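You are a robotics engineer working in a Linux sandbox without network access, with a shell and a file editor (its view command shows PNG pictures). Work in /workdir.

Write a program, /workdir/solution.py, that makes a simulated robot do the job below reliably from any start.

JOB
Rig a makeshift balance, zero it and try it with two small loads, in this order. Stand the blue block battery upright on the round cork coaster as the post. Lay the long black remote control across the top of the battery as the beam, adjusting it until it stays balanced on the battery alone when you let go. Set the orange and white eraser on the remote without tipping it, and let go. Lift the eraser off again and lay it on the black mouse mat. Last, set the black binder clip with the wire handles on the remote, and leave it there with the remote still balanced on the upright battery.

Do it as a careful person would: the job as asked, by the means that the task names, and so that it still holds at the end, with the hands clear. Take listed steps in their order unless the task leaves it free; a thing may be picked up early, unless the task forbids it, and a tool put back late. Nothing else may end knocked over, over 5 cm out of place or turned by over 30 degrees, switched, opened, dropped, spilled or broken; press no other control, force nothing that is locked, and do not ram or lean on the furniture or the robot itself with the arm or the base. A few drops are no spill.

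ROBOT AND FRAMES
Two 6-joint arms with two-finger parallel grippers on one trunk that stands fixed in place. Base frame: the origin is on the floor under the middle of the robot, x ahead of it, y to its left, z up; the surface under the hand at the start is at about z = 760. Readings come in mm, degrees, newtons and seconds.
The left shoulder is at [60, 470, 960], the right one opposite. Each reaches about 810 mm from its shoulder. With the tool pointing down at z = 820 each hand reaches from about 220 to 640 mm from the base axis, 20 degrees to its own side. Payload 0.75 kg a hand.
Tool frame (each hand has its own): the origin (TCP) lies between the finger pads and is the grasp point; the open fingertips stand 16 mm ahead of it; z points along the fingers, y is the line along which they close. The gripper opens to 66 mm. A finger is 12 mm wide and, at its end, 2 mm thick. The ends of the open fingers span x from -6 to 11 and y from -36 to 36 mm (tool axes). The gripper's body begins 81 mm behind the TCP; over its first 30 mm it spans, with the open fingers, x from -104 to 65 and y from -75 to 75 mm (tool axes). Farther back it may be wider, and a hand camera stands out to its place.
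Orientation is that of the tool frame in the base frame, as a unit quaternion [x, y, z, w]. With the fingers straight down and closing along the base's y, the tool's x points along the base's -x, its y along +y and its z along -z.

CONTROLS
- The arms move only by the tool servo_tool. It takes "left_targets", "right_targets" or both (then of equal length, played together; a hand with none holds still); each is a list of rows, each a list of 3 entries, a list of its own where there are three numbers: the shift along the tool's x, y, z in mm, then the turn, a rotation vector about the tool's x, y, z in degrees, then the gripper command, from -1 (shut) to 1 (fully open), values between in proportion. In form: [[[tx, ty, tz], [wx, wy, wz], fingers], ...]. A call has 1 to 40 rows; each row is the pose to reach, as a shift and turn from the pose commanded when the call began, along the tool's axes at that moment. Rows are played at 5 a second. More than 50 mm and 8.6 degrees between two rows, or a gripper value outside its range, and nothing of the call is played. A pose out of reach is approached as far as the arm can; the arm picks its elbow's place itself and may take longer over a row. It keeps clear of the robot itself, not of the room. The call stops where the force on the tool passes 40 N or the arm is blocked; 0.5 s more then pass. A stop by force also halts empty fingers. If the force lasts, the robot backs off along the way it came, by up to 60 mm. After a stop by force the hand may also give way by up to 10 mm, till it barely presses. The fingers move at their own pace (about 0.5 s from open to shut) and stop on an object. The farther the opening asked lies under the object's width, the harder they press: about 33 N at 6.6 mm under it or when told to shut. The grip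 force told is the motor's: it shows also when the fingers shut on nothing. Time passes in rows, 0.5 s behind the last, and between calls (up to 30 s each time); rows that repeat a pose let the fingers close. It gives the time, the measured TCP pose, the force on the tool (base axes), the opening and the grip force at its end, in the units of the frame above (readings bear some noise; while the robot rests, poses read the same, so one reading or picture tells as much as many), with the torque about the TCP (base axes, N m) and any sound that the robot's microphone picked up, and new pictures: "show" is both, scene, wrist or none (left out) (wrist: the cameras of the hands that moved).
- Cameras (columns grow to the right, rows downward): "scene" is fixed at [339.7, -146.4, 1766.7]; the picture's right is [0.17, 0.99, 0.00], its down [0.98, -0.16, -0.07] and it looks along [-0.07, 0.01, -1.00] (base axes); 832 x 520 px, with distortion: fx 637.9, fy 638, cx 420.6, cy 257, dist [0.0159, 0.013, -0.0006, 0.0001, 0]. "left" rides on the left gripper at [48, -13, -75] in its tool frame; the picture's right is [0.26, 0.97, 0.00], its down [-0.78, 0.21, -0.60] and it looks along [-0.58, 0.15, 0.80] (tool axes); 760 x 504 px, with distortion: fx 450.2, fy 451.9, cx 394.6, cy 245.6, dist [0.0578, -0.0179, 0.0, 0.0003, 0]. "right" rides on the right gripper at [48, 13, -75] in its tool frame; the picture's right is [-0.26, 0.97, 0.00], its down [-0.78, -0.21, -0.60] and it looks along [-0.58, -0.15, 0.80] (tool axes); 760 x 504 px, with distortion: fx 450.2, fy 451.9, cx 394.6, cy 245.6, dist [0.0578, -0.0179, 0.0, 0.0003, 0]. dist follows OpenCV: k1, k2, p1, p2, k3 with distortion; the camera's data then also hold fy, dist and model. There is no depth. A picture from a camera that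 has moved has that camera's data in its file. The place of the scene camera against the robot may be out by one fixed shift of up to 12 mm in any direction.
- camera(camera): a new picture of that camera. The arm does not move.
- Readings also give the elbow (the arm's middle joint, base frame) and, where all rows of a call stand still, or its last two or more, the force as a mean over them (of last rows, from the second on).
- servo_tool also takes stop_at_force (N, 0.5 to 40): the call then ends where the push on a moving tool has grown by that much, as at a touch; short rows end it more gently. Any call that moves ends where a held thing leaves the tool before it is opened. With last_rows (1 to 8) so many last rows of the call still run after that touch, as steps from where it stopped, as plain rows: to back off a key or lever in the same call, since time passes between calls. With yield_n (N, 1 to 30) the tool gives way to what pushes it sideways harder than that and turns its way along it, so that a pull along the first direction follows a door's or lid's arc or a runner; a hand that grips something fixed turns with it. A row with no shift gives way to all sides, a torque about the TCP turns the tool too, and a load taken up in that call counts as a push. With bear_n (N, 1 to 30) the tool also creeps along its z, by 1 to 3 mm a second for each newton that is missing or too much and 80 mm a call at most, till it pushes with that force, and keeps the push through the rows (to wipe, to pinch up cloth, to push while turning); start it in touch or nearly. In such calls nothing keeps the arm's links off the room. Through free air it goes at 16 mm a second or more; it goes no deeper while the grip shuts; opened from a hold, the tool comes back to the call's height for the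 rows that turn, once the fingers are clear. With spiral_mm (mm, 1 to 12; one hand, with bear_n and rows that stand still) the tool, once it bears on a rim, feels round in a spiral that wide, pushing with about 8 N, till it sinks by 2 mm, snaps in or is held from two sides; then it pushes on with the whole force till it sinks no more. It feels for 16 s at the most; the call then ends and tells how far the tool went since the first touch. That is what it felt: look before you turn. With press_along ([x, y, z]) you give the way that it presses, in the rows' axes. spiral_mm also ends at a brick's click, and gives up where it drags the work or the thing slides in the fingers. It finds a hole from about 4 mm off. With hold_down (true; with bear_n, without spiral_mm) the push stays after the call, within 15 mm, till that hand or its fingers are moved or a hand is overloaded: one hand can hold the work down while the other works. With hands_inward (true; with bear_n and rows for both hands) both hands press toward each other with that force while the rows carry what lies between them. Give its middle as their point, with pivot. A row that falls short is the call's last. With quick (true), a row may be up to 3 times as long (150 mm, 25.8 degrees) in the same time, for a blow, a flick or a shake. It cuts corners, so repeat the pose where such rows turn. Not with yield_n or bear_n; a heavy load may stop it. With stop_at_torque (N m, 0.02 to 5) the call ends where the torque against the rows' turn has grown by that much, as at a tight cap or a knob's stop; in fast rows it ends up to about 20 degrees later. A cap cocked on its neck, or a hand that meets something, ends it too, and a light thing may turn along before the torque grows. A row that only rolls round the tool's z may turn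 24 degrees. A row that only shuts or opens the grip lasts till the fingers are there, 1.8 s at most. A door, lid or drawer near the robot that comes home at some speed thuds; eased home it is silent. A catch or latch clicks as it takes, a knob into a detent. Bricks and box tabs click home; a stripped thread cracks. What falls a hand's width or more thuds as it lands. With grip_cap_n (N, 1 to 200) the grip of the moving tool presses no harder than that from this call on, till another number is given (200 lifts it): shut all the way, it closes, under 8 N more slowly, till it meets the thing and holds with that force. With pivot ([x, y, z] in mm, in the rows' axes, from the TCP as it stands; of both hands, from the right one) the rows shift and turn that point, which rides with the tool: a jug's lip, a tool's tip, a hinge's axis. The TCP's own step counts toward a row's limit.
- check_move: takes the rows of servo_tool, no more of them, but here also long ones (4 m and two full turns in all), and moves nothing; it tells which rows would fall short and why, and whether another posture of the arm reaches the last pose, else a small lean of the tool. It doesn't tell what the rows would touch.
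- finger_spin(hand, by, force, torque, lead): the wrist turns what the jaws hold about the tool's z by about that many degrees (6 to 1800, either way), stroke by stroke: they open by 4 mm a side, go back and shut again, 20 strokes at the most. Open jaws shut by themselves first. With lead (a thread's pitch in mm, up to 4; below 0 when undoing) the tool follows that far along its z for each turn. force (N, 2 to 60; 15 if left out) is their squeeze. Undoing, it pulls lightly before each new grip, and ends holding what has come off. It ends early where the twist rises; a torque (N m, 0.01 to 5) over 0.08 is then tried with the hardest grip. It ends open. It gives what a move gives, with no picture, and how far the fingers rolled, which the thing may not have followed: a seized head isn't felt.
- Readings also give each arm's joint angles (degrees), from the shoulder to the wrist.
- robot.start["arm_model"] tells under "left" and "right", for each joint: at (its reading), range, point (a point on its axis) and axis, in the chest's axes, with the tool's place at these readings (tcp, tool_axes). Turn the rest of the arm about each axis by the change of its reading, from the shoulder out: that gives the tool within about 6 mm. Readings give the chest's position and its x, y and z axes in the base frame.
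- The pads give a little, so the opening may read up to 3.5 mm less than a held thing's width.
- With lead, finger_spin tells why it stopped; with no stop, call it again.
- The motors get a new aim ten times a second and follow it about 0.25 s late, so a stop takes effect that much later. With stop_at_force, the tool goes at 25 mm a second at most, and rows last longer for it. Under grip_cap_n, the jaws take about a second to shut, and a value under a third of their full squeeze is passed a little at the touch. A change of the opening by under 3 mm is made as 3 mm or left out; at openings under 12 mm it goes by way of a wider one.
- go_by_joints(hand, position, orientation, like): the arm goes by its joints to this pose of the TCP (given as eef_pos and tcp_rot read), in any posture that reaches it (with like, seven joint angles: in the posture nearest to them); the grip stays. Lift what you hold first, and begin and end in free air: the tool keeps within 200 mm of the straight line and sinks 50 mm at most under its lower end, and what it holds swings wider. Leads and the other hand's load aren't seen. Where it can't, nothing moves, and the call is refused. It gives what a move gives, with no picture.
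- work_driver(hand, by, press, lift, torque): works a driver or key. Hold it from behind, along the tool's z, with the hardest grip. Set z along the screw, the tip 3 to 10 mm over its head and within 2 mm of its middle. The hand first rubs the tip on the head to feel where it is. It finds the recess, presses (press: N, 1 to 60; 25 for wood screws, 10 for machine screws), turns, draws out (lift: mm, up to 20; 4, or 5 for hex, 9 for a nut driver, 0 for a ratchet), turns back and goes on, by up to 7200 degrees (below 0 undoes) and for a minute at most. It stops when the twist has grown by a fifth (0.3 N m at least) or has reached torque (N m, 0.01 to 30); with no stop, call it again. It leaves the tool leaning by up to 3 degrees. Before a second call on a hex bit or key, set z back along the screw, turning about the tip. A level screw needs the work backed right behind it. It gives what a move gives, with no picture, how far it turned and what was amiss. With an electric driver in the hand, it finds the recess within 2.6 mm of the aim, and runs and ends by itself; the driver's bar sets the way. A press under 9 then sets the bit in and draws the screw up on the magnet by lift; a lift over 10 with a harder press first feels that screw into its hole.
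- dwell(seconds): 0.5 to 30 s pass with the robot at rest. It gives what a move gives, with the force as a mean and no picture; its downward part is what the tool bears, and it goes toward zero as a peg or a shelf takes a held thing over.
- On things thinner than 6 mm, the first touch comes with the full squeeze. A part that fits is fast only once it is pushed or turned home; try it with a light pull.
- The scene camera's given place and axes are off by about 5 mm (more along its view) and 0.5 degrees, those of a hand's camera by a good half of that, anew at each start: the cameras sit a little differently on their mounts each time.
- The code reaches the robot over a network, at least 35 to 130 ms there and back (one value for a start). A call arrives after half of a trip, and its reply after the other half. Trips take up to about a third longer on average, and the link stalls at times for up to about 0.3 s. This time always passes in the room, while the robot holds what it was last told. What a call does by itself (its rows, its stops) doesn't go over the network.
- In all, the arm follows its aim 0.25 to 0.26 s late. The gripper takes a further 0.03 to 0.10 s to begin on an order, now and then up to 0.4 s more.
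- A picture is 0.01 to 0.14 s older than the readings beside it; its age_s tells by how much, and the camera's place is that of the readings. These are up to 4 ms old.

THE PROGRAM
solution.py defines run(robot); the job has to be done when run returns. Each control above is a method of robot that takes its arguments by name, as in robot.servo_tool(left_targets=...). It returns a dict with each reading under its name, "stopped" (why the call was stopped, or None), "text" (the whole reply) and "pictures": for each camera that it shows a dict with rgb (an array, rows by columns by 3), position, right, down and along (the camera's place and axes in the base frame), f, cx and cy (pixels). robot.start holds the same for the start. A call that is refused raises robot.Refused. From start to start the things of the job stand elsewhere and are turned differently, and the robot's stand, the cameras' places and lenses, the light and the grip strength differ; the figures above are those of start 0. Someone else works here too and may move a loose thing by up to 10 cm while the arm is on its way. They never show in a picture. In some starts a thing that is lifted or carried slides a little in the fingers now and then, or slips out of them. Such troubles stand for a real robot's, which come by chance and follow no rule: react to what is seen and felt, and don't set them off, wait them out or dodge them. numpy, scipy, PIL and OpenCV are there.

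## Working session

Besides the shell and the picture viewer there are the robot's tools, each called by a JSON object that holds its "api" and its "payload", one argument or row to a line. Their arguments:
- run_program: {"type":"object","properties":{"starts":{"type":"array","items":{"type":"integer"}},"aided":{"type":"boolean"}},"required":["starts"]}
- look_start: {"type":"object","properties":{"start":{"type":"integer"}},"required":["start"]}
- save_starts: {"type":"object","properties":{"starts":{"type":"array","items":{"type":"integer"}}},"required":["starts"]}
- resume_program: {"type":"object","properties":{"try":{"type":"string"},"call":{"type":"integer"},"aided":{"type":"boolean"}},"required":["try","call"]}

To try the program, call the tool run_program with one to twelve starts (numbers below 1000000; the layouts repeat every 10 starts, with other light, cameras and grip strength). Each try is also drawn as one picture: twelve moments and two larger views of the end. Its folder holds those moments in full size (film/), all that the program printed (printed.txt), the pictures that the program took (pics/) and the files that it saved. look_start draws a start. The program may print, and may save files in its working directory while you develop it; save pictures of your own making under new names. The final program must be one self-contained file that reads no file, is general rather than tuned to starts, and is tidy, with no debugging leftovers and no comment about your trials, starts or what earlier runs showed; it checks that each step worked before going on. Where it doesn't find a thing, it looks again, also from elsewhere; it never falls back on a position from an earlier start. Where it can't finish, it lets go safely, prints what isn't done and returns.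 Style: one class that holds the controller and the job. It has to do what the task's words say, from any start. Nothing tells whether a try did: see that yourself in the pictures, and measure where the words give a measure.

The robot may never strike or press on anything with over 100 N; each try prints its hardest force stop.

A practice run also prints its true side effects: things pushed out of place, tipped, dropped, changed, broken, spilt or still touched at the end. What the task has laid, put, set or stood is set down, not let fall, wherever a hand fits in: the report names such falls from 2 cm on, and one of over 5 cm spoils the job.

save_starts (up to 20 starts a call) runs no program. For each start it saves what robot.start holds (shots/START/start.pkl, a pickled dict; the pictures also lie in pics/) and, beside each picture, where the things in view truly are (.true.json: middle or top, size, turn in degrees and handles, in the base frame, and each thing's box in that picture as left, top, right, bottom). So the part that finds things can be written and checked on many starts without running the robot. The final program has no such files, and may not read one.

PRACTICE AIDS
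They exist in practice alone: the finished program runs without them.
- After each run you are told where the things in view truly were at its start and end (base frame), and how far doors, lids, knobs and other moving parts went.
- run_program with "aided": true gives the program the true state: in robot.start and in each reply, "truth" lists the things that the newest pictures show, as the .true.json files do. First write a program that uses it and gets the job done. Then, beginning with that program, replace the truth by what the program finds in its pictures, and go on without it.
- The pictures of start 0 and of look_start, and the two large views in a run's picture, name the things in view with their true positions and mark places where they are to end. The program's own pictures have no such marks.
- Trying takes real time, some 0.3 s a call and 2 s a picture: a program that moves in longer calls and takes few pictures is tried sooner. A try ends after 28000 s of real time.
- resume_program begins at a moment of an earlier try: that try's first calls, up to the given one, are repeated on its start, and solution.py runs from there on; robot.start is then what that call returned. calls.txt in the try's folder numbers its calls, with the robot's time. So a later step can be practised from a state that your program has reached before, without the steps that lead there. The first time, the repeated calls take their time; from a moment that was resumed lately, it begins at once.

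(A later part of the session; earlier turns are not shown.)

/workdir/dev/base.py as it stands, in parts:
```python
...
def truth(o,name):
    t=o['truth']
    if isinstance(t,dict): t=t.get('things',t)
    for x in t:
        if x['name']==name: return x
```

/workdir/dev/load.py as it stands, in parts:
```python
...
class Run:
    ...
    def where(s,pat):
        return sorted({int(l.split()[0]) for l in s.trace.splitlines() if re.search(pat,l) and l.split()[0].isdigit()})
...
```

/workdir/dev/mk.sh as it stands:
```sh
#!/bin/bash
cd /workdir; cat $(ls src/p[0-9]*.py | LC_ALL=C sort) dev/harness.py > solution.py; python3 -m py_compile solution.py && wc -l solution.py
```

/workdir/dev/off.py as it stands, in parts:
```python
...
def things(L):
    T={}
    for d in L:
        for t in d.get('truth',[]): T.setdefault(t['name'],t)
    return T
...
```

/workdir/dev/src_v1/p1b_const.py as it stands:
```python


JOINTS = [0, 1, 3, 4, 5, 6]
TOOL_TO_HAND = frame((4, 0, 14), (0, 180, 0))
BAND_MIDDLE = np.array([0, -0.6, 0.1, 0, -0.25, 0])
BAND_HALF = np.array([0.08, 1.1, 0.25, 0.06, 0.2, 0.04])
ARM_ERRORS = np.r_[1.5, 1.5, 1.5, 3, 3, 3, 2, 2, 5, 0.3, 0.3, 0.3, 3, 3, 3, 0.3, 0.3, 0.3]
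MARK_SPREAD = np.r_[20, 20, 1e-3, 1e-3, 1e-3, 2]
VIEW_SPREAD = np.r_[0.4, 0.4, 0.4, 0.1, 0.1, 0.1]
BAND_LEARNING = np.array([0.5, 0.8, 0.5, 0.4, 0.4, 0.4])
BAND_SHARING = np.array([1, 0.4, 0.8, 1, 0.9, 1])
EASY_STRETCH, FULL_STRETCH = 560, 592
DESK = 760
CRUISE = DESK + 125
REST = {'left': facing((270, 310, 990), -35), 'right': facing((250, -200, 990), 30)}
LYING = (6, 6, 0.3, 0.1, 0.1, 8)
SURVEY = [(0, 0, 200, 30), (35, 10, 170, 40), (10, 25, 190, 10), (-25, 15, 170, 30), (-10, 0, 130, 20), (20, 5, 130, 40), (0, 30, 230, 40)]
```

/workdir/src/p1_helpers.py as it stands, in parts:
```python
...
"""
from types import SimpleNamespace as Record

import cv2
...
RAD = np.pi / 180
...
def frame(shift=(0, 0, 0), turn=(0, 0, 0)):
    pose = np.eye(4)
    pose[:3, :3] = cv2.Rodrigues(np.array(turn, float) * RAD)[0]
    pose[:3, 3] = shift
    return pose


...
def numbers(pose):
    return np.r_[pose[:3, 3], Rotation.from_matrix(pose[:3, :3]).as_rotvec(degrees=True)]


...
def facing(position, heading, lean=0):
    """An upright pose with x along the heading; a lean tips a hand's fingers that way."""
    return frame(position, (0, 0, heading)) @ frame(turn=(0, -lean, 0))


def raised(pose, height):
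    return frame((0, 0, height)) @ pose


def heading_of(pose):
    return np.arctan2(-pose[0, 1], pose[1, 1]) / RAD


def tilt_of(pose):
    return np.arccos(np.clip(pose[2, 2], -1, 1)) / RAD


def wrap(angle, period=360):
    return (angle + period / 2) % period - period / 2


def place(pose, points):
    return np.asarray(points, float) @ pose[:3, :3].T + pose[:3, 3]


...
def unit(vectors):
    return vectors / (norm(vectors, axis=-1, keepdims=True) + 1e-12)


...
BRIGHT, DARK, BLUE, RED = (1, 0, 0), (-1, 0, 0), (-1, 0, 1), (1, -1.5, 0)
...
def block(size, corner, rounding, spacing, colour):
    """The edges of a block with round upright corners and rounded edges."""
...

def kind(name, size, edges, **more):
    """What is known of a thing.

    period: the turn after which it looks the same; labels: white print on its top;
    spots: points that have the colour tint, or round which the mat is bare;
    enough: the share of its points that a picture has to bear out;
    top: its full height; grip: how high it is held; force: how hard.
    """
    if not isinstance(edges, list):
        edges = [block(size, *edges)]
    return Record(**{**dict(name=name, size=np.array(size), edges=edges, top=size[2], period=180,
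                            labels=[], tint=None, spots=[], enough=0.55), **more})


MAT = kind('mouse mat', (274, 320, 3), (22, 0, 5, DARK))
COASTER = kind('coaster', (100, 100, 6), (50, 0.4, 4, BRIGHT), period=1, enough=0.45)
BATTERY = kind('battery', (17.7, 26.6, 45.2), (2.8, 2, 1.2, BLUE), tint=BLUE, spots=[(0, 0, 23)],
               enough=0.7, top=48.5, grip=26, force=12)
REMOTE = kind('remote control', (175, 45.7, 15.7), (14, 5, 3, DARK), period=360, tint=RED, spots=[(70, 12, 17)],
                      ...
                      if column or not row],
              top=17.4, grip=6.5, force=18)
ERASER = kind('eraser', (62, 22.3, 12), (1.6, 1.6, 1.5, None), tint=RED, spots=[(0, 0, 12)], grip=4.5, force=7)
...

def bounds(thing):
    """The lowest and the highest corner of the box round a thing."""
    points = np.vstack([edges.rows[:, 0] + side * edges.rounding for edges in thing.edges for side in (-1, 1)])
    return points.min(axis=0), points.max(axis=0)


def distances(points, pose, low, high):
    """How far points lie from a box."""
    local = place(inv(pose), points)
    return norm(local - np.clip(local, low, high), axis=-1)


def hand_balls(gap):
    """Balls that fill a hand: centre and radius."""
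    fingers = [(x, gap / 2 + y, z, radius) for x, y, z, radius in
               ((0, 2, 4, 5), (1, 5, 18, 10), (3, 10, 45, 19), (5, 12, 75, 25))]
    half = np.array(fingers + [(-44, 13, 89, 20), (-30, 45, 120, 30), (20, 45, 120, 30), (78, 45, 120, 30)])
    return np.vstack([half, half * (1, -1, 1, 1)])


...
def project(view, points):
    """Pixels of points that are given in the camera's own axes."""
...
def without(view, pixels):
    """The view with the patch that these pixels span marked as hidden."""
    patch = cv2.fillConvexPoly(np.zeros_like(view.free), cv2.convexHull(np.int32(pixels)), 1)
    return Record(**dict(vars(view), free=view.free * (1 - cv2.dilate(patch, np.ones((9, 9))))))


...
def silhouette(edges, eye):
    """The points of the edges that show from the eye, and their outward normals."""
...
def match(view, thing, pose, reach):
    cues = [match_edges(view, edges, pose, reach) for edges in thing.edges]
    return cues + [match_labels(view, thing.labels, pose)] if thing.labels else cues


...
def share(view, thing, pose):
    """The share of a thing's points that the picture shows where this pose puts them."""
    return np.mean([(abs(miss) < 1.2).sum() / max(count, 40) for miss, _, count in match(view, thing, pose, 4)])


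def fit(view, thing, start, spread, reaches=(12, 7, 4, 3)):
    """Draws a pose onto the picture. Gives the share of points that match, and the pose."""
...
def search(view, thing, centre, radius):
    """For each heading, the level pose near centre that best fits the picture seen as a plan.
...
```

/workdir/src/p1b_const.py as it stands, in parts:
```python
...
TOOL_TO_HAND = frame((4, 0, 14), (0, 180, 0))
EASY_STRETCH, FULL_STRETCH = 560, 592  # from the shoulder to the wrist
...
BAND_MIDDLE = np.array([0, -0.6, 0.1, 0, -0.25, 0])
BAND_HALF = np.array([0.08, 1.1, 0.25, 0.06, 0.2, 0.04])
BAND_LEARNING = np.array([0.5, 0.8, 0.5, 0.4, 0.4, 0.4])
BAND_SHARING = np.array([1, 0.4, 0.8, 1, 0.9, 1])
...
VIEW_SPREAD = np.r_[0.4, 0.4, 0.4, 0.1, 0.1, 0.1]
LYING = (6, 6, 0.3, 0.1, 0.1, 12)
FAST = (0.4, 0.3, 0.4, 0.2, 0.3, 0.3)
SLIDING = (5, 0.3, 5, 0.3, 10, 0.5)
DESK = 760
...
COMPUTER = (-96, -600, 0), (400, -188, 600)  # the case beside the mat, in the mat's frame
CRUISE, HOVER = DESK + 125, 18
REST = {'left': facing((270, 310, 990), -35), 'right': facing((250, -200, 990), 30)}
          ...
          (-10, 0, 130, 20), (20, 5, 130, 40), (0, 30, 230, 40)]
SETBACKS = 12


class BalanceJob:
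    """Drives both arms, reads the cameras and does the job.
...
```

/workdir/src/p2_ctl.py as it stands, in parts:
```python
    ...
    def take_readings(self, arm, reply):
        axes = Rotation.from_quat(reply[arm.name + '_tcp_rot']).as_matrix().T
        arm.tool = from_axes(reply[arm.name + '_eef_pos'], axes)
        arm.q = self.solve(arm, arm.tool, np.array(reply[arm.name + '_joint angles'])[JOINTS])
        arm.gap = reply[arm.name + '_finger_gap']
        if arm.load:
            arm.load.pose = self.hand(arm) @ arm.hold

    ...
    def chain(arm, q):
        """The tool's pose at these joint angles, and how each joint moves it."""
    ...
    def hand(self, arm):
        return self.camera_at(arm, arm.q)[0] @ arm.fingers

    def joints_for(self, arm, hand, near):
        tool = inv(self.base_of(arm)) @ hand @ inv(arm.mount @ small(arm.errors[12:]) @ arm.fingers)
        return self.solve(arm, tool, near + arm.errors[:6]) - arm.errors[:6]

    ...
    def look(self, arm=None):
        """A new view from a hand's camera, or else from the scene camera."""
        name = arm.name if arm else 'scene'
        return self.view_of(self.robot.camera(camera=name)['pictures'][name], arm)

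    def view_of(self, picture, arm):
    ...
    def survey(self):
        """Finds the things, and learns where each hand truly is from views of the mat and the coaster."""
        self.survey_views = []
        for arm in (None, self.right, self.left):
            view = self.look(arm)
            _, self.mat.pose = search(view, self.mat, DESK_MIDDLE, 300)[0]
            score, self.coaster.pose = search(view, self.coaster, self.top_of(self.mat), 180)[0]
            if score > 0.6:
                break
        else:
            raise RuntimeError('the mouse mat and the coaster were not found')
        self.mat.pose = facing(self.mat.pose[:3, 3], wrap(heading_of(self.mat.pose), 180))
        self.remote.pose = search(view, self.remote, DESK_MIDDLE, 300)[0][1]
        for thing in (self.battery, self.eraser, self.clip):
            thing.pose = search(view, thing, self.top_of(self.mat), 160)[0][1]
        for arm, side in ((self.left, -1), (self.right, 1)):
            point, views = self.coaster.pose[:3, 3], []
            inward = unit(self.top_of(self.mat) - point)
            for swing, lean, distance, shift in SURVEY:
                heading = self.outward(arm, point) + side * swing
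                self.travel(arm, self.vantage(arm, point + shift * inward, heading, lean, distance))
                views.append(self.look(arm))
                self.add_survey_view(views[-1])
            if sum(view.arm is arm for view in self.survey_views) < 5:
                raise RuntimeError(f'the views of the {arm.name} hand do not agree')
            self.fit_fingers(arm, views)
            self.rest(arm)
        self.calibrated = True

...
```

```bash
cd /workdir; python3 - <<'E'
p='/workdir/src/p1_helpers.py'; s=open(p).read()
old=s[s.index("def kind(name, size, edges, **more):"):s.index("MAT = kind(")]
new='''def kind(name, size, edges, **more):
    """What is known of a thing.

    period: the turn after which it looks the same; labels: white print on its top;
    spots: points that have the colour tint, or round which the mat is bare;
    enough: the share of its points that a picture has to bear out;
    top: its full height; room: how far from its middle another thing may stand on it;
    grip: how high it is held; force: how hard.
    """
    if not isinstance(edges, list):
        edges = [block(size, *edges)]
    points = np.vstack([each.rows[:, 0] + side * each.rounding for each in edges for side in (-1, 1)])
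    return Record(**{**dict(name=name, size=np.array(size), edges=edges, box=(points.min(axis=0), points.max(axis=0)),
                            top=size[2], period=180, labels=[], tint=None, spots=[], enough=0.55), **more})


'''
s=s.replace(old,new)
old=s[s.index("def bounds(thing):"):s.index("def distances(")]
s=s.replace(old,'')
s=s.replace("(22, 0, 5, DARK))","(22, 0, 5, DARK), room=(100, 125))").replace("period=1, enough=0.45)","period=1, enough=0.45, room=(24, 24))")
s=s.replace("enough=0.7, top=48.5, grip=26","enough=0.7, top=48.5, room=(8, 13), grip=26").replace("top=17.4, grip=6.5","top=17.4, room=(80, 18), grip=6.5")
s=s.replace('''def distances(points, pose, low, high):
    """How far points lie from a box."""
    local = place(inv(pose), points)
    return norm(local - np.clip(local, low, high), axis=-1)
''','''def distances(points, pose, box):
    """How far points lie from a box, which is given by its lowest and highest corner."""
    local = place(inv(pose), points)
    return norm(local - np.clip(local, *box), axis=-1)


def top_of(thing):
    return place(thing.pose, (0, 0, thing.top))


def rests_on(thing, support):
    offset = place(inv(support.pose), thing.pose[:3, 3]) - (0, 0, support.top)
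    return (abs(offset) < (*support.room, 4)).all() and tilt_of(thing.pose) < 15
''')
s=s.replace("from types import SimpleNamespace as Record\n","from itertools import product\nfrom types import SimpleNamespace as Record\n")
open(p,'w').write(s)
p='/workdir/src/p2_ctl.py'; s=open(p).read()
s=s.replace("self.top_of(","top_of("); open(p,'w').write(s)
p='/workdir/src/p1b_const.py'; s=open(p).read()
s=s.replace("LYING = (6, 6, 0.3, 0.1, 0.1, 12)","LYING = (6, 6, 0.5, 0.1, 0.1, 12)")
s=s.replace("SETBACKS = 12\n",'''
# A clip's handles reach past the remote's edge, so it is set down a little back and nose first.
CLIP_SEAT = frame((-5, 0, -1.2), (0, 6, 0))

STEPS = ['look the desk over', 'stand the battery on the coaster', 'balance the remote on the battery',
         'set the eraser on the remote', 'lay the eraser on the mouse mat', 'set the binder clip on the remote']
TRIES = 22
''')
open(p,'w').write(s)
E
cat > src/p3_move.py <<'E'

    # ------------------------------------------------------------ choosing poses

    @staticmethod
    def outward(arm, position):
        away = position - arm.shoulder
        return np.arctan2(away[1], away[0]) / RAD

    @staticmethod
    def wrist(arm, hand):
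        return place(hand @ inv(arm.home @ TOOL_TO_HAND), arm.points[4])

    def stretch(self, arm, hand):
        return norm(self.wrist(arm, hand) - arm.shoulder)

    def strain(self, arm, hand, load=None):
        """Zero for an easy pose of the hand. It grows with a long reach, a twist and things in the way."""
        balls = hand_balls(load.size[1] + 14 if load else 66)
        centres, radii = place(hand, balls[:, :3]), balls[:, 3]
        forearm = np.linspace(self.wrist(arm, hand), arm.shoulder, 20)
        margins = [EASY_STRETCH - self.stretch(arm, hand),
                   90 - abs(wrap(heading_of(hand) - self.outward(arm, hand[:3, 3]))),
                   distances(forearm, self.mat.pose, COMPUTER).min() - 55,
                   min(distances(centres, self.mat.pose, COMPUTER) - radii) - 20]
        margins += [3 * min(distances(centres, thing.pose, thing.box) - radii)
                    for thing in self.things[2:] if thing is not load]
        return (np.minimum(margins, 0) ** 2).sum()

    def vantage(self, arm, point, heading, lean, distance):
        """An easy pose of the hand, near this heading and lean, from which a point shows between the fingertips."""
        back = frame(distance * unit(inv(arm.fingers)[:3, 3]))
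        choices = [(facing(point, heading + swing, lean + more) @ back, abs(swing) + more)
                   for swing, more in product(range(-60, 61, 15), range(0, 46 - lean, 5))]
        return min(choices, key=lambda choice: self.strain(arm, choice[0]) + choice[1])[0]

    def plan(self, arm, thing, targets):
        """The hand's pose on a thing, and the target for that thing, that strain the arm least."""
        def cost(choice):
            grip, target = choice
            return abs(tilt_of(grip) - 15) + sum(self.strain(arm, pose @ grip, thing) for pose in (thing.pose, target))
        grips = [facing((0, 0, thing.grip), turn, lean) for turn, lean in product((0, 180), range(0, 46, 3))]
        return min(product(grips, targets), key=cost)

    # ------------------------------------------------------------ motion

    def play(self, arm, aims, **options):
        """Plays joint aims as rows of the tool."""
        for first in range(0, len(aims), 40):
            part = aims[first:first + 40]
            poses = [self.chain(arm, aim)[0] for aim in part]
            changes = [numbers(inv(arm.command) @ pose).tolist() for pose in poses]
            rows = [[change[:3], change[3:], arm.opening / 33 - 1] for change in changes]
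            reply = self.robot.servo_tool(**{arm.name + '_targets': rows}, **options)
            for each in self.arms:
                self.take_readings(each, reply)
            if reply['stopped']:
                arm.command, arm.aim = arm.tool, arm.q
                raise RuntimeError(reply['stopped'])
            arm.command, arm.aim = poses[-1], part[-1]

    def way_to(self, arm, goal, pace):
        """Joint angles along the straight line to a pose. The hand turns by way of facing outward."""
        start, outward = self.hand(arm), self.outward(arm, goal[:3, 3])
        shift = (goal - start)[:3, 3]
        swing = wrap(heading_of(goal) - outward) - wrap(heading_of(start) - outward)
        turn = numbers(inv(start) @ frame(turn=(0, 0, -swing)) @ goal)[3:]
        count = int(1.6 * max(norm(shift), 4 * (abs(swing) + norm(turn))) / pace) + 1
        path = [arm.q]
        for part in (1 - np.cos(np.linspace(0, np.pi, count + 1)[1:])) / 2:
            moved = frame(start[:3, 3] + shift * part, (0, 0, swing * part)) @ frame(-start[:3, 3]) @ start
            path.append(self.joints_for(arm, moved @ frame(turn=turn * part), path[-1]))
        return np.array(path)

    def move(self, arm, goal, pace):
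        """Goes straight to a pose of the hand.

        While a joint moves, its aim leads by the edge of its friction band. At the end the aim
        returns to the band's middle, and the miss teaches where that edge lies.
        """
        if self.stretch(arm, goal) > FULL_STRETCH:
            raise RuntimeError(f'the {arm.name} arm cannot reach far enough')
        path = self.way_to(arm, goal, pace)
        moving, rising = np.ptp(path, axis=0) > 0.03, np.diff(path, axis=0) > 0
        leads = np.where(moving, np.where(rising, arm.lead[1], arm.lead[-1]), arm.aim - arm.q)
        middle = (arm.lead[1] + arm.lead[-1]) / 2
        aims = [arm.q + middle + 0.8 * (leads[0] - middle), *(path[1:] + leads)]
        self.play(arm, aims + [aims[-1]] * 2 + [path[-1] + np.where(moving, middle, leads[-1])])
        short = (path[-1] - arm.q) * moving * BAND_LEARNING
        for side in (-1, 1):
            lead = arm.lead[side] + short * np.where(rising[-1] == (side > 0), 1, BAND_SHARING)
            arm.lead[side] = np.clip(lead, BAND_MIDDLE - BAND_HALF - 1, BAND_MIDDLE + BAND_HALF + 1)

    def travel(self, arm, goal):
        """Goes to a pose of the hand: up first and down last, and with an empty hand over all things."""
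        start, pace = self.hand(arm), 10 if arm.load else 22
        height = max(start[2, 3], goal[2, 3]) if arm.load else CRUISE
        if norm((goal - start)[:2, 3]) > 25:
            if start[2, 3] < height - 5:
                self.move(arm, raised(start, height - start[2, 3]), pace)
            if goal[2, 3] < height - 5:
                self.move(arm, raised(goal, height - goal[2, 3]), pace)
        self.move(arm, goal, pace)

    def rest(self, arm):
        arm.opening = 66
        if norm((self.hand(arm) - REST[arm.name])[:3, 3]) > 20:
            self.travel(arm, REST[arm.name])

    def miss(self, arm, goal):
        """How far the hand is from a pose: ahead, sideways and upward."""
        return (self.hand(arm) - goal)[:3, 3] @ facing((0, 0, 0), heading_of(goal))[:3, :3]

    def settle(self, arm, goal, tolerance):
        """Corrects the hand's pose until it is within the tolerance."""
        for _ in range(15):
            if norm(numbers(inv(goal) @ self.hand(arm))[3:]) < 0.7 and (abs(self.miss(arm, goal)) < tolerance).all():
                return
            self.move(arm, goal, 6)
            if norm(self.miss(arm, goal)) > 10:
                raise RuntimeError(f'something holds the {arm.name} hand up')

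    def set_fingers(self, arm, opening, **options):
        arm.opening = opening
        self.play(arm, [arm.aim] * 7, **options)

    def shoulder_way(self, arm):
        """How the fingertips shift for each degree that the shoulder lets the arm down."""
        motion = self.chain(arm, arm.q)[1][:, 1]
        return motion[:3] + np.cross(motion[3:] * RAD, self.hand(arm)[:3, 3])

    def lower_to_touch(self, arm, goal):
        """Lets the shoulder down by a millimetre at a time until the load stands, then eases off."""
        shoulder = np.eye(6)[1]
        aim = arm.aim + shoulder * (arm.q + arm.lead[1] - 0.25 - arm.aim)
        heights = [self.miss(arm, goal)[2]]
        while heights[-1] > -8:
            aim = aim - shoulder / self.shoulder_way(arm)[2]
            self.play(arm, [aim])
            heights.append(self.miss(arm, goal)[2])
            patience = 5 if heights[-1] < 1.2 else 11
            if len(heights) >= patience and heights[-patience] - heights[-1] < 0.7:
                break
        self.play(arm, [aim - 0.9 * shoulder] * 2)
E
cat > src/p4_job.py <<'E'

    # ------------------------------------------------------------ finding things

    def grounded(self, thing, pose):
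        """A level pose on the desk, the mat or the coaster, whichever lies under this one."""
        height = DESK
        if (abs(place(inv(self.mat.pose), pose[:3, 3])[:2]) < self.mat.size[:2] / 2).all():
            height += self.mat.top
        if thing is not self.coaster and norm((pose - self.coaster.pose)[:2, 3]) < self.coaster.size[0] / 2:
            height += self.coaster.top
        return facing((*pose[:2, 3], height), heading_of(pose))

    def uncovered(self, view, thing, pose):
        """The view without the things that lie higher than this one."""
        for other in self.things[2:]:
            if other is not thing and other.pose[2, 3] > pose[2, 3] + 5:
                corners = list(product(*zip(*other.box)))
                view = without(view, project(view, place(inv(view.pose) @ other.pose, corners)))
        return view

    def measure(self, view, thing, pose, leniency=0.75):
        """The thing's pose near this one, or None where the view does not bear that out."""
        starts = [pose @ frame((shift, 0, 0)) for shift in (0, -3, 3)]
        matched, pose = best_fit(self.uncovered(view, thing, pose), thing, starts, LYING)
        return pose if matched > leniency * thing.enough else None

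    def spot(self, view, thing, near, radius):
        """The thing's pose within radius of a pose, at that height or on the ground; or None."""
        ground = self.grounded(thing, near)
        clear = self.uncovered(view, thing, near)
        starts = [self.grounded(thing, pose) for _, pose in search(clear, thing, ground[:3, 3], radius)[:8]]
        if near[2, 3] > ground[2, 3] + 20:
            starts += [near] + [pose for _, pose in search(clear, thing, near[:3, 3], radius)[:4]]
        return self.measure(view, thing, best_fit(clear, thing, starts, LYING)[1], 1)

    def guesses(self, thing):
        """Where to look for a thing, and from how far aside: at its last place, then farther afield."""
        yield thing.pose, 0
        yield thing.pose, 30
        for arm in self.arms:
            self.rest(arm)
        ground = self.grounded(thing, thing.pose)
        yield search(self.look(), thing, ground[:3, 3], 200)[0][1], -20
        for centre, way in product((ground, self.mat.pose), range(0, 360, 60)):
            yield facing(centre[:3, 3], way) @ frame((90, 0, 0)), 0

    def locate(self, arm, thing):
        """Finds a thing with a hand's camera, and goes on until it has seen it from close by."""
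        for guess, swing in self.guesses(thing):
            arm.opening = 66
            for _ in range(3):
                point = guess[:3, 3]
                goal = self.vantage(arm, point, self.outward(arm, point) + swing, 5, 120 + 0.4 * thing.size[0])
                if self.strain(arm, goal) > 400:
                    break
                self.travel(arm, goal)
                guess = self.spot(self.look(arm), thing, guess, 110)
                if guess is None:
                    break
                if norm(guess[:3, 3] - point) < 30:
                    thing.pose = guess
                    return
        raise RuntimeError(f'the {thing.name} was not found')

    def still_there(self, view, thing):
        pose = self.measure(view, thing, thing.pose)
        return pose is not None and norm((pose - thing.pose)[:3, 3]) < 5

    # ------------------------------------------------------------ taking and setting down

    def reach_for(self, arm, thing, grip):
        """Brings the open fingers round a thing. Tells whether it is between them."""
        clear = thing.top - thing.grip
        arm.opening = thing.size[1] + 14
        self.travel(arm, raised(thing.pose @ grip, clear + 20))
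        pose = self.measure(self.look(arm), thing, thing.pose)
        if pose is None:
            return False
        thing.pose = pose
        for height, tolerance in ((clear + 8, (2.5, 1.5, 3)), (5, (2, 1, 2)), (0, (1.5, 0.6, 0.8))):
            self.settle(arm, raised(pose @ grip, height), tolerance)
        if self.still_there(self.look(arm), thing):
            return True
        self.move(arm, raised(self.hand(arm), clear + 20), 6)
        return False

    def take(self, arm, thing, targets):
        """Picks a thing up in a way that suits one of the targets. Gives that target."""
        for _ in range(4):
            self.locate(arm, thing)
            grip, target = self.plan(arm, thing, targets)
            if self.reach_for(arm, thing, grip):
                break
        else:
            raise RuntimeError(f'the {thing.name} does not stay in its place')
        self.set_fingers(arm, 0, grip_cap_n=thing.force)
        held = inv(self.hand(arm)) @ thing.pose
        pitch = np.arctan2(held[0, 2], held[2, 2]) / RAD
        arm.hold = frame(held[:3, 3] * (1, 0, 1), (0, pitch, 0)) @ frame(turn=(0, 0, 180 * (held[1, 1] < 0)))
        arm.load, thing.home = thing, thing.pose
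        if not self.holds(arm):
            self.let_go(arm)
            raise RuntimeError(f'the fingers did not close on the sides of the {thing.name}')
        self.move(arm, raised(self.hand(arm), HOVER), 5)
        self.check_load(arm)
        return target

    @staticmethod
    def holds(arm):
        return abs(arm.gap + 1 - arm.load.size[1]) < 3

    def check_load(self, arm):
        """Looks whether the load has slid in the fingers, and if so, how it lies in them now."""
        load, view = arm.load, self.look(arm)
        if not self.holds(arm):
            raise RuntimeError(f'the {load.name} has slipped')
        matched, _ = fit(view, load, load.pose, FAST)
        middle = frame(inv(arm.hold)[:3, 3])
        starts = [load.pose @ middle @ frame((x, 0, z), (0, pitch, 0)) @ inv(middle)
                  for x, z, pitch in product((0, -4, 4), (0, -3), (0, -8, 8))]
        better, pose = best_fit(view, load, starts, SLIDING)
        if max(matched, better) < 0.6 * load.enough:
            raise RuntimeError(f'the {load.name} has slid too far in the fingers')
        if better > matched + 0.15:
            arm.hold, load.pose = inv(self.hand(arm)) @ pose, pose
        return view

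    def check_load_and_support(self, arm, support):
        view = self.check_load(arm)
        if support is not self.mat and not self.still_there(view if arm is self.right else self.look(self.right), support):
            raise RuntimeError(f'the {support.name} has moved')

    def set_down(self, arm, target, support, tolerance):
        """Lowers the load until the support bears it, and lets go if it is then at the target."""
        for _ in range(5):
            self.travel(arm, raised(target, HOVER) @ inv(arm.hold))
            self.check_load_and_support(arm, support)
            goal, way = target @ inv(arm.hold), self.shoulder_way(arm)
            self.settle(arm, raised(goal, 8), (2, 1.5, 2))
            self.settle(arm, frame(way * 4 / way[2]) @ goal, (*tolerance, 1))
            self.lower_to_touch(arm, goal)
            self.check_load_and_support(arm, support)
            if (abs(self.miss(arm, target @ inv(arm.hold))) < (*2.5 * np.array(tolerance), 3.5)).all():
                load = arm.load
                self.let_go(arm)
                load.pose = raised(load.pose, target[2, 3] - load.pose[2, 3])
                return
        raise RuntimeError(f'the {arm.load.name} could not be set down on the {support.name}')

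    def let_go(self, arm):
        load, arm.load = arm.load, None
        self.set_fingers(arm, min(max(arm.gap, load.size[1]) + 12, 66))
        self.move(arm, raised(self.hand(arm), load.top - load.grip + 20), 6)

    def clear_hands(self):
        """Puts back what a hand still holds, and takes both hands away."""
        for arm in self.arms:
            load = arm.load
            if load and arm.gap > 3:
                goal = load.home @ inv(arm.hold)
                self.travel(arm, raised(goal, HOVER))
                self.lower_to_touch(arm, goal)
                self.let_go(arm)
            elif load:
                arm.load = None
                above_beam = rests_on(self.remote, self.battery) and norm((load.pose - self.remote.pose)[:2, 3]) < 25
                level = facing((*load.pose[:2, 3], top_of(self.remote)[2]), heading_of(load.pose))
                load.pose = level if above_beam else self.grounded(load, load.pose)
            self.move(arm, raised(self.hand(arm), np.clip(CRUISE - self.hand(arm)[2, 3], 0, 60)), 10)
            self.rest(arm)

    # ------------------------------------------------------------ the job

    @staticmethod
    def both_ways(position, heading):
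        return [facing(position, heading), facing(position, heading + 180)]

    def across(self, support):
        return self.both_ways(top_of(support), heading_of(support.pose) + 90)

    def post_heading(self):
        """The battery's heading that puts its terminals in line with the left arm, which lays the beam."""
        return self.outward(self.left, self.coaster.pose[:3, 3]) + 90

    def stand_battery(self):
        self.locate(self.right, self.coaster)
        target = self.take(self.right, self.battery, self.both_ways(top_of(self.coaster), self.post_heading()))
        self.set_down(self.right, target, self.coaster, (2, 2))

    def lay_remote(self):
        """The left hand measures the post from where it will lay the beam, while the right one keeps watch."""
        self.rest(self.right)
        grip, target = self.plan(self.left, self.remote, self.across(self.battery))
        self.travel(self.left, raised(target, 14) @ grip @ frame((-10, 0, 0)))
        post = self.spot(self.look(self.left), self.battery, self.battery.pose, 15)
        if post is None:
            raise RuntimeError('the left hand does not see the battery')
        self.battery.pose = post
        target = self.take(self.left, self.remote, self.across(self.battery))
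        self.travel(self.right, self.vantage(self.right, place(post, (0, 0, 35)), self.post_heading(), 35, 175))
        self.set_down(self.left, target, self.battery, (2, 0.5))
        self.rest(self.left)

    def load_beam(self, load, seat):
        target = self.take(self.right, load, [pose @ seat for pose in self.across(self.remote)])
        self.set_down(self.right, target, self.remote, (1, 1.5))

    def remove_eraser(self):
        """Lays the eraser on the near half of the mat, well away from the other things."""
        grid = np.array(list(product(range(-90, 1, 15), range(-45, 91, 15), [self.mat.top])))
        spots = place(self.mat.pose, grid)
        room = np.min([distances(spots, thing.pose, thing.box) for thing in (self.coaster, self.remote, self.clip)], 0)
        spot = spots[(np.minimum(room, 70) - 0.1 * norm(grid, axis=1)).argmax()]
        target = self.take(self.right, self.eraser, self.both_ways(spot, self.outward(self.right, spot)))
        self.set_down(self.right, target, self.mat, (3, 3))

    def seen_on(self, thing, support):
        """Whether a thing that should be on a support is seen to be there."""
        if rests_on(thing, support):
            self.locate(self.right, thing)
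        return rests_on(thing, support)

    def progress(self):
        """How many steps are done, as the cameras show it now."""
        if not self.calibrated:
            return 0
        if not self.seen_on(self.remote, self.battery):
            self.eraser_tried = False
            for load in (self.eraser, self.clip):
                load.pose = self.grounded(load, load.pose)
            stands = self.seen_on(self.battery, self.coaster)
            return 2 if stands and abs(wrap(heading_of(self.battery.pose) - self.post_heading(), 180)) < 15 else 1
        self.eraser_tried = self.eraser_tried or self.seen_on(self.eraser, self.remote)
        if not self.eraser_tried:
            return 3
        if not self.seen_on(self.eraser, self.mat):
            return 4
        return 6 if self.seen_on(self.clip, self.remote) else 5

    def run(self):
        actions = [self.survey, self.stand_battery, self.lay_remote, lambda: self.load_beam(self.eraser, frame()),
                   self.remove_eraser, lambda: self.load_beam(self.clip, CLIP_SEAT)]
        done, clear = 0, False
        for _ in range(TRIES):
            try:
                if not clear:
                    self.clear_hands()
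                clear, done = True, self.progress()
                if done == len(STEPS):
                    break
                actions[done]()
            except (RuntimeError, self.robot.Refused) as trouble:
                print(f'Setback: {trouble}')
                clear = False
        try:
            self.clear_hands()
        except (RuntimeError, self.robot.Refused) as trouble:
            print(f'The hands could not be taken away: {trouble}')
        print('The job is done.' if done == len(STEPS) else 'Not done: ' + '; '.join(STEPS[done:]) + '.')


def run(robot):
    BalanceJob(robot).run()
E
cat > dev/harness.py <<'E'


# ======== dev harness ========
import pickle, traceback, time
np.set_printoptions(suppress=True,linewidth=250,precision=1,floatmode='fixed',sign=' ',legacy='1.25')
TN={'mouse mat':'mouse mat','coaster':'coaster','battery':'block battery','remote control':'remote control','eraser':'eraser','binder clip':'binder clip'}
def snapshot(job):
    return dict(poses={t.name:t.pose for t in job.things},homes={t.name:getattr(t,'home',None) for t in job.things},flags=(job.calibrated,job.eraser_tried),
                arms={a.name:dict(vars(a),load=a.load and a.load.name,lead=dict(a.lead)) for a in job.arms})
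class Spy:
    def __init__(s,r):
        s.r=r; s.start=r.start; s.Refused=r.Refused; s.log=[dict(r.start,call='start')]; s.truth={}; s.f=open('trace.txt','w'); s.clock=0; s.job=None; s.ref={}; s.events=[]; s.upd(r.start)
    def event(s,*w):
        line='%d %.0fs '%(len(s.log)-1,s.clock)+' '.join(str(x) for x in w); s.events.append(line); print('EVENT',line,file=s.f,flush=True)
    def upd(s,o):
        for t in o.get('truth') or []:
            if t['name'] in TN.values(): s.truth[t['name']]=dict(t,n=len(s.log)-1)
    def watch(s):
        j=s.job
        for th in j.things:
            t=s.truth.get(TN[th.name])
            if t is None or t['n']!=len(s.log)-1: continue
            arm=next((a for a in j.arms if a.load is th),None); c=np.array(t['centre'],float); key=arm and arm.name
            if arm:
                h=j.hand(arm); c=place(inv(facing(h[:3,3],heading_of(h))),c)
            old=s.ref.get(th.name)
            if old is None or old[0]!=key: s.ref[th.name]=(key,c,t['tilt'],t['yaw']); continue
            if norm(c-old[1])>3.5 or abs(t['tilt']-old[2])>3:
                s.event('SLID' if arm else 'MOVED',th.name,(c-old[1]).round(0),'tilt %s>%s yaw %s>%s'%(old[2],t['tilt'],old[3],t['yaw']),'at',t['centre']); s.ref[th.name]=(key,c,t['tilt'],t['yaw'])
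    def __getattr__(s,k):
        def f(**kw):
            if s.job and s.job.calibrated: s.watch()
            o=getattr(s.r,k)(**kw); d={a:b for a,b in o.items() if a!='text'}; d['call']=k; d['kw']=kw
            if s.job: d['state']=snapshot(s.job)
            s.log.append(d); s.upd(o); s.clock=o.get('clock',s.clock)
            if o.get('stopped'): s.event('STOP',o['stopped'][:110])
            for l in o['text'].splitlines():
                if 'sound' in l or 'hear' in l or 'short' in l: s.event('TEXT',l[:150])
            return o
        return f
_best_fit,_fit=best_fit,fit; LAST=[]
def best_fit(*a):
    r=_best_fit(*a); LAST.append(r[0]); return r
class Dev(BalanceJob):
    off=np.eye(4)
    def note(s,*w):
        print('%3d %5.0f'%(len(s.robot.log)-1,s.robot.clock),*[('%.2f'%x if isinstance(x,(float,np.floating)) else x) for x in w],file=s.robot.f,flush=True)
    def tp(s,n):
        t=s.robot.truth.get(TN[n.name])
        if t is None: return None
        p=facing([*t['centre'][:2],t['centre'][2]-t['size'][2]/2],t['yaw']+(0 if n is s.eraser else 90))
        return p@frame((-15,0,0)) if n is s.clip else p
    def err(s,th,pose):
        if pose is None: return 'None'
        t=s.robot.truth.get(TN[th.name]); o='at %s %.0f tilt %.1f'%(pose[:3,3],heading_of(pose),tilt_of(pose))
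        if t is None or t['n']<len(s.robot.log)-1: return o
        d=inv(pose)@s.off@s.tp(th); return o+' | true-est %s yaw %.0f tilt %s'%(d[:3,3],wrap(heading_of(d),180),t['tilt'])
    def survey(s):
        super().survey()
        for a in s.arms: s.note(a.name,a.errors,numbers(inv(TOOL_TO_HAND)@a.mount@a.fingers))
        s.note('views',len(s.survey_views),[(round(share(v,s.mat,s.mat.pose),2),round(share(v,s.coaster,s.coaster.pose),2)) for v in s.survey_views])
        if s.robot.truth:
            c=s.tp(s.coaster); y=wrap(heading_of(s.mat.pose)+1.2,180)
            s.off=frame(s.coaster.pose[:3,3],(0,0,y))@frame(-c[:3,3]); s.note('frame off',(s.coaster.pose-c)[:3,3],y)
    def measure(s,view,th,*a,**k):
        r=super().measure(view,th,*a,**k); s.note('  measure',view.arm and view.arm.name,th.name,LAST[-1],s.err(th,r)); return r
    def plan(s,arm,th,targets):
        g,t=super().plan(arm,th,targets); s.note('plan',th.name,'lean %.0f heading %.0f>%.0f strain %.0f %.0f'%(tilt_of(g),heading_of(th.pose@g),heading_of(t@g),s.strain(arm,th.pose@g,th),s.strain(arm,t@g,th))); return g,t
    def check_load(s,arm):
        old=arm.hold; th=arm.load; LAST.append(-1.)
        try: v=super().check_load(arm)
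        finally: s.note('  load',th.name,'gap',arm.gap,'loose',LAST[-1],s.err(th,th.pose))
        s.note('     tight',fit(v,th,s.hand(arm)@old,FAST)[0])
        if arm.hold is not old: s.robot.event('refit',th.name,numbers(inv(old)@arm.hold))
        return v
    def lower_to_touch(s,arm,goal):
        n=len(s.robot.log); h=s.miss(arm,goal); super().lower_to_touch(arm,goal); s.note('touch',len(s.robot.log)-n,'steps',h,'>',s.miss(arm,goal))
    def progress(s):
        r=super().progress(); s.note('PROGRESS',r); return r
    def clear_hands(s):
        s.note('clear hands'); super().clear_hands()
def run(robot):
    spy=Spy(robot); job=Dev(spy); spy.job=job; t0=time.time()
    try: job.run()
    except Exception: traceback.print_exc(); traceback.print_exc(file=spy.f)
    finally:
        print('calls',len(spy.log),'pictures',sum(1 for d in spy.log if d.get('pictures')),'real %.0f s'%(time.time()-t0),'events',len(spy.events)); spy.f.close()
        for d in spy.log:
            for p in (d.get('pictures') or {}).values(): p['rgb']=None
        pickle.dump(spy.log,open('log.pkl','wb'))
E
dev/mk.sh; python3 -m pyflakes solution.py 2>/dev/null | head; grep -n "short" runs/00*/printed.txt runs/01[01]*/printed.txt | head -5 | cut -c1-300
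```

```text
1090 solution.py
```

```bash
cd /workdir; cat > dev/load.py <<'E'
import sys,pickle,json,time,glob,os,re
exec(''.join(open(f).read() for f in sorted(glob.glob('/workdir/src/p[0-9]*.py'))))
sys.path.insert(0,'/workdir/dev'); from mont import mont
np.set_printoptions(suppress=True,linewidth=190,precision=2,floatmode='fixed',sign=' ')
TN={'mouse mat':'mouse mat','coaster':'coaster','battery':'block battery','remote control':'remote control','eraser':'eraser','binder clip':'binder clip'}
class Run:
    def __init__(s,run):
        s.name=run; s.dir='/workdir/runs/'+run; s.L=pickle.load(open(s.dir+'/log.pkl','rb'))
        files=[f for f in sorted(glob.glob(s.dir+'/pics/*.png'),key=lambda f:int(os.path.basename(f).split('_')[0])) if not os.path.basename(f).startswith('000')]
        s.idx=[i for i,d in enumerate(s.L) if i and d.get('pictures')]
        files=files[len(files)-len(s.idx):]
        s.file=dict(zip(s.idx,files)); s.job=BalanceJob(Record(start=s.L[0]))
        t=open(s.dir+'/trace.txt').read(); s.trace=t
        m=re.search(r'(\d+) +\d+ frame off \[(.*?)\] (\S+)',t); s.cal=int(m.group(1)) if m else 0
        s.after=[i for i in s.idx if i>s.cal]; s.off=np.eye(4)
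        if s.after and m:
            st=s.L[s.after[0]]['state']; c=s.raw(COASTER,s.cal)
            if c is not None: s.off=frame(st['poses']['coaster'][:3,3],(0,0,float(m.group(3))))@frame(-c[:3,3])
    def th(s,n): return next(t for t in s.job.things if t.name==getattr(n,'name',n))
    def cam(s,i): return list(s.L[i]['pictures'])[0]
    def rec(s,n,i):
        for d in s.L[i::-1]:
            for t in d.get('truth') or []:
                if t['name']==TN[n.name]: return t
    def fresh(s,n,i): return any(t['name']==TN[n.name] for t in s.L[i].get('truth') or [])
    def raw(s,n,i):
        t=s.rec(n,i)
        if t is None: return None
        p=facing([*t['centre'][:2],t['centre'][2]-t['size'][2]/2],t['yaw']+(0 if n.name=='eraser' else 90))
        return p@frame((-15,0,0)) if n.name=='binder clip' else p
    def true(s,n,i): return s.off@s.raw(n,i)
    def restore(s,i):
        st=s.L[i]['state']
        for t in s.job.things: t.pose=st['poses'].get(t.name)
        for a in s.job.arms:
            vars(a).update(st['arms'][a.name])
            if isinstance(a.load,str): a.load=s.th(a.load)
            elif a.load: a.hold=a.load.pose; a.load=s.th(a.load); a.load.pose=s.job.hand(a)@a.hold
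    def view(s,i):
        d=s.L[i]; name=s.cam(i); pic=dict(d['pictures'][name]); pic['rgb']=cv2.imread(s.file[i])[...,::-1].copy()
        s.restore(i); arm=next((a for a in s.job.arms if a.name==name),None)
        v=s.job.view_of(pic,arm); v.hand=s.job.hand(arm) if arm else None; v.i=i; v.gap=arm and arm.gap; v.load=arm and arm.load
        return v
    def where(s,pat):
        return sorted({int(l.split()[0]) for l in s.trace.splitlines() if re.search(pat,l) and l.split()[0].isdigit()})
def draw(view,items,gam=.7,r=10,mask=False):
    im=np.ascontiguousarray((255*(view.rgb/255)**gam).astype(np.uint8)[...,::-1])
    if mask: im[...,2]=np.where(view.free<.5,np.minimum(255,im[...,2].astype(int)+50),im[...,2])
    for th,pose in items:
        eye=inv(pose)@view.pose; P=np.vstack([silhouette(e,eye[:3,3])[0] for e in th.edges]+([th.labels] if th.labels else [])); Q=place(inv(eye),P)
        for u in project(view,Q[Q[:,2]>20]): cv2.circle(im,tuple(np.clip(u*16,-1e6,1e6).astype(int)),r,(0,255,0),-1,cv2.LINE_AA,4)
    return im
def crop(im,view,p,w=130,h=None,k=2):
    u=project(view,place(inv(view.pose),p)); h=h or w
    return cv2.resize(cv2.getRectSubPix(im,(2*w,2*h),tuple(map(float,u))),None,fx=k,fy=k,interpolation=cv2.INTER_CUBIC)
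OLD=('012_start0','013_start1','013_start2','013_start3','013_start4','013_start6')
E
cat > dev/t_confirm.py <<'E'
exec(open('/workdir/dev/load.py').read())
for r in OLD:
    R=Run(r); j=R.job; o=[]
    for i in R.after:
        if R.cam(i)!='right': continue
        v=R.view(i); ld=j.right.load or j.left.load
        if not ld: continue
        sup={'battery':j.coaster,'remote control':j.battery}.get(ld.name,j.remote)
        if norm((ld.pose-sup.pose)[:2,3])>20: continue
        p=sup.pose
        if sup is j.remote: p=max((fit(v,sup,R.true(sup,i)@frame(turn=(0,0,a)),LYING) for a in (0,180)),key=lambda x:x[0])[1]
        c=j.uncovered(v,sup,p); sh,q=best_fit(c,sup,[p@frame((d,0,0)) for d in (0,-3,3)],LYING)
        o.append('%d %s %.2f n%s d%.1f'%(i,sup.name[:3],sh,[x[2] for x in match(c,sup,q,4)],norm((q-p)[:3,3])))
    print(r,' | '.join(o))
E
python3 dev/t_confirm.py
```

```text
012_start0 61 coa 0.45 n[18] d1.3 | 71 coa 0.42 n[18] d1.2 | 100 bat 0.94 n[99] d1.1 | 148 rem 0.72 n[69, 66] d0.2 | 164 rem 0.57 n[47, 48] d0.1 | 183 rem 0.56 n[48, 48] d0.3 | 185 rem 0.74 n[69, 66] d0.1 | 232 rem 0.74 n[62, 60] d0.0 | 245 rem 0.68 n[54, 42] d0.1
013_start1 57 coa 0.53 n[21] d2.3 | 73 coa 0.45 n[20] d1.8 | 102 bat 0.93 n[99] d1.1 | 152 rem 0.62 n[76, 66] d0.1 | 167 rem 0.60 n[53, 60] d0.2 | 184 rem 0.60 n[54, 60] d0.0 | 186 rem 0.64 n[69, 66] d0.1 | 224 rem 0.66 n[68, 72] d0.0 | 243 rem 0.62 n[61, 60] d0.1
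013_start2 65 coa 0.47 n[19] d1.1 | 81 coa 0.45 n[18] d0.6 | 112 bat 0.96 n[108] d0.6 | 161 rem 0.72 n[72, 72] d0.1 | 179 rem 0.62 n[50, 54] d0.3 | 200 rem 0.57 n[50, 54] d0.1 | 202 rem 0.61 n[65, 60] d0.3 | 248 rem 0.76 n[64, 66] d0.1 | 264 rem 0.62 n[55, 48] d0.5
013_start3 60 coa 0.50 n[20] d1.4 | 74 coa 0.45 n[19] d1.4 | 107 bat 0.94 n[104] d0.5 | 155 rem 0.65 n[75, 66] d0.0 | 170 rem 0.63 n[54, 60] d0.2 | 186 rem 0.64 n[56, 60] d0.1 | 188 rem 0.65 n[75, 66] d0.1 | 250 rem 0.68 n[69, 66] d0.1 | 265 rem 0.60 n[58, 54] d0.2
013_start4 58 coa 0.55 n[22] d2.3 | 77 coa 0.53 n[21] d1.8 | 108 bat 0.86 n[107] d1.4 | 153 rem 0.69 n[86, 72] d0.1 | 165 rem 0.58 n[73, 72] d0.1 | 186 rem 0.65 n[64, 66] d0.1 | 188 rem 0.67 n[81, 66] d0.1 | 229 rem 0.72 n[75, 66] d0.1 | 244 rem 0.63 n[66, 54] d0.1
013_start6 62 coa 0.40 n[16] d1.1 | 78 coa 0.35 n[15] d0.8 | 112 bat 0.71 n[104] d0.4 | 155 rem 0.72 n[66, 66] d0.1 | 170 rem 0.58 n[42, 48] d0.3 | 188 rem 0.57 n[44, 48] d0.2 | 190 rem 0.58 n[52, 60] d0.0 | 234 rem 0.63 n[58, 48] d0.0 | 255 rem 0.66 n[51, 36] d0.3
```

```bash
cd /workdir; sed -i 's/(50, 0.4, 4, BRIGHT)/(50, 0.4, 2.5, BRIGHT)/' src/p1_helpers.py; cat > dev/t1.py <<'E'
exec(open('/workdir/dev/load.py').read())
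R=Run('013_start6'); j=R.job; ims=[]
for i in (78,112,170,255):
    v=R.view(i); ld=j.right.load or j.left.load; sup={'battery':j.coaster,'remote control':j.battery}.get(ld.name,j.remote); p=sup.pose
    if sup is j.remote: p=max((fit(v,sup,R.true(sup,i)@frame(turn=(0,0,a)),LYING) for a in (0,180)),key=lambda x:x[0])[1]
    c=j.uncovered(v,sup,p); print(fit(c,sup,p,LYING)[0]); ims.append(draw(c,[(sup,p),(ld,ld.pose)],mask=True))
cv2.imwrite('/tmp/a.png',np.vstack([np.hstack(ims[:2]),np.hstack(ims[2:])]))
E
python3 dev/t1.py; dev/mk.sh
```

```text
0.775
0.7019230769230769
0.5803571428571428
0.6558823529411765
1090 solution.py
```

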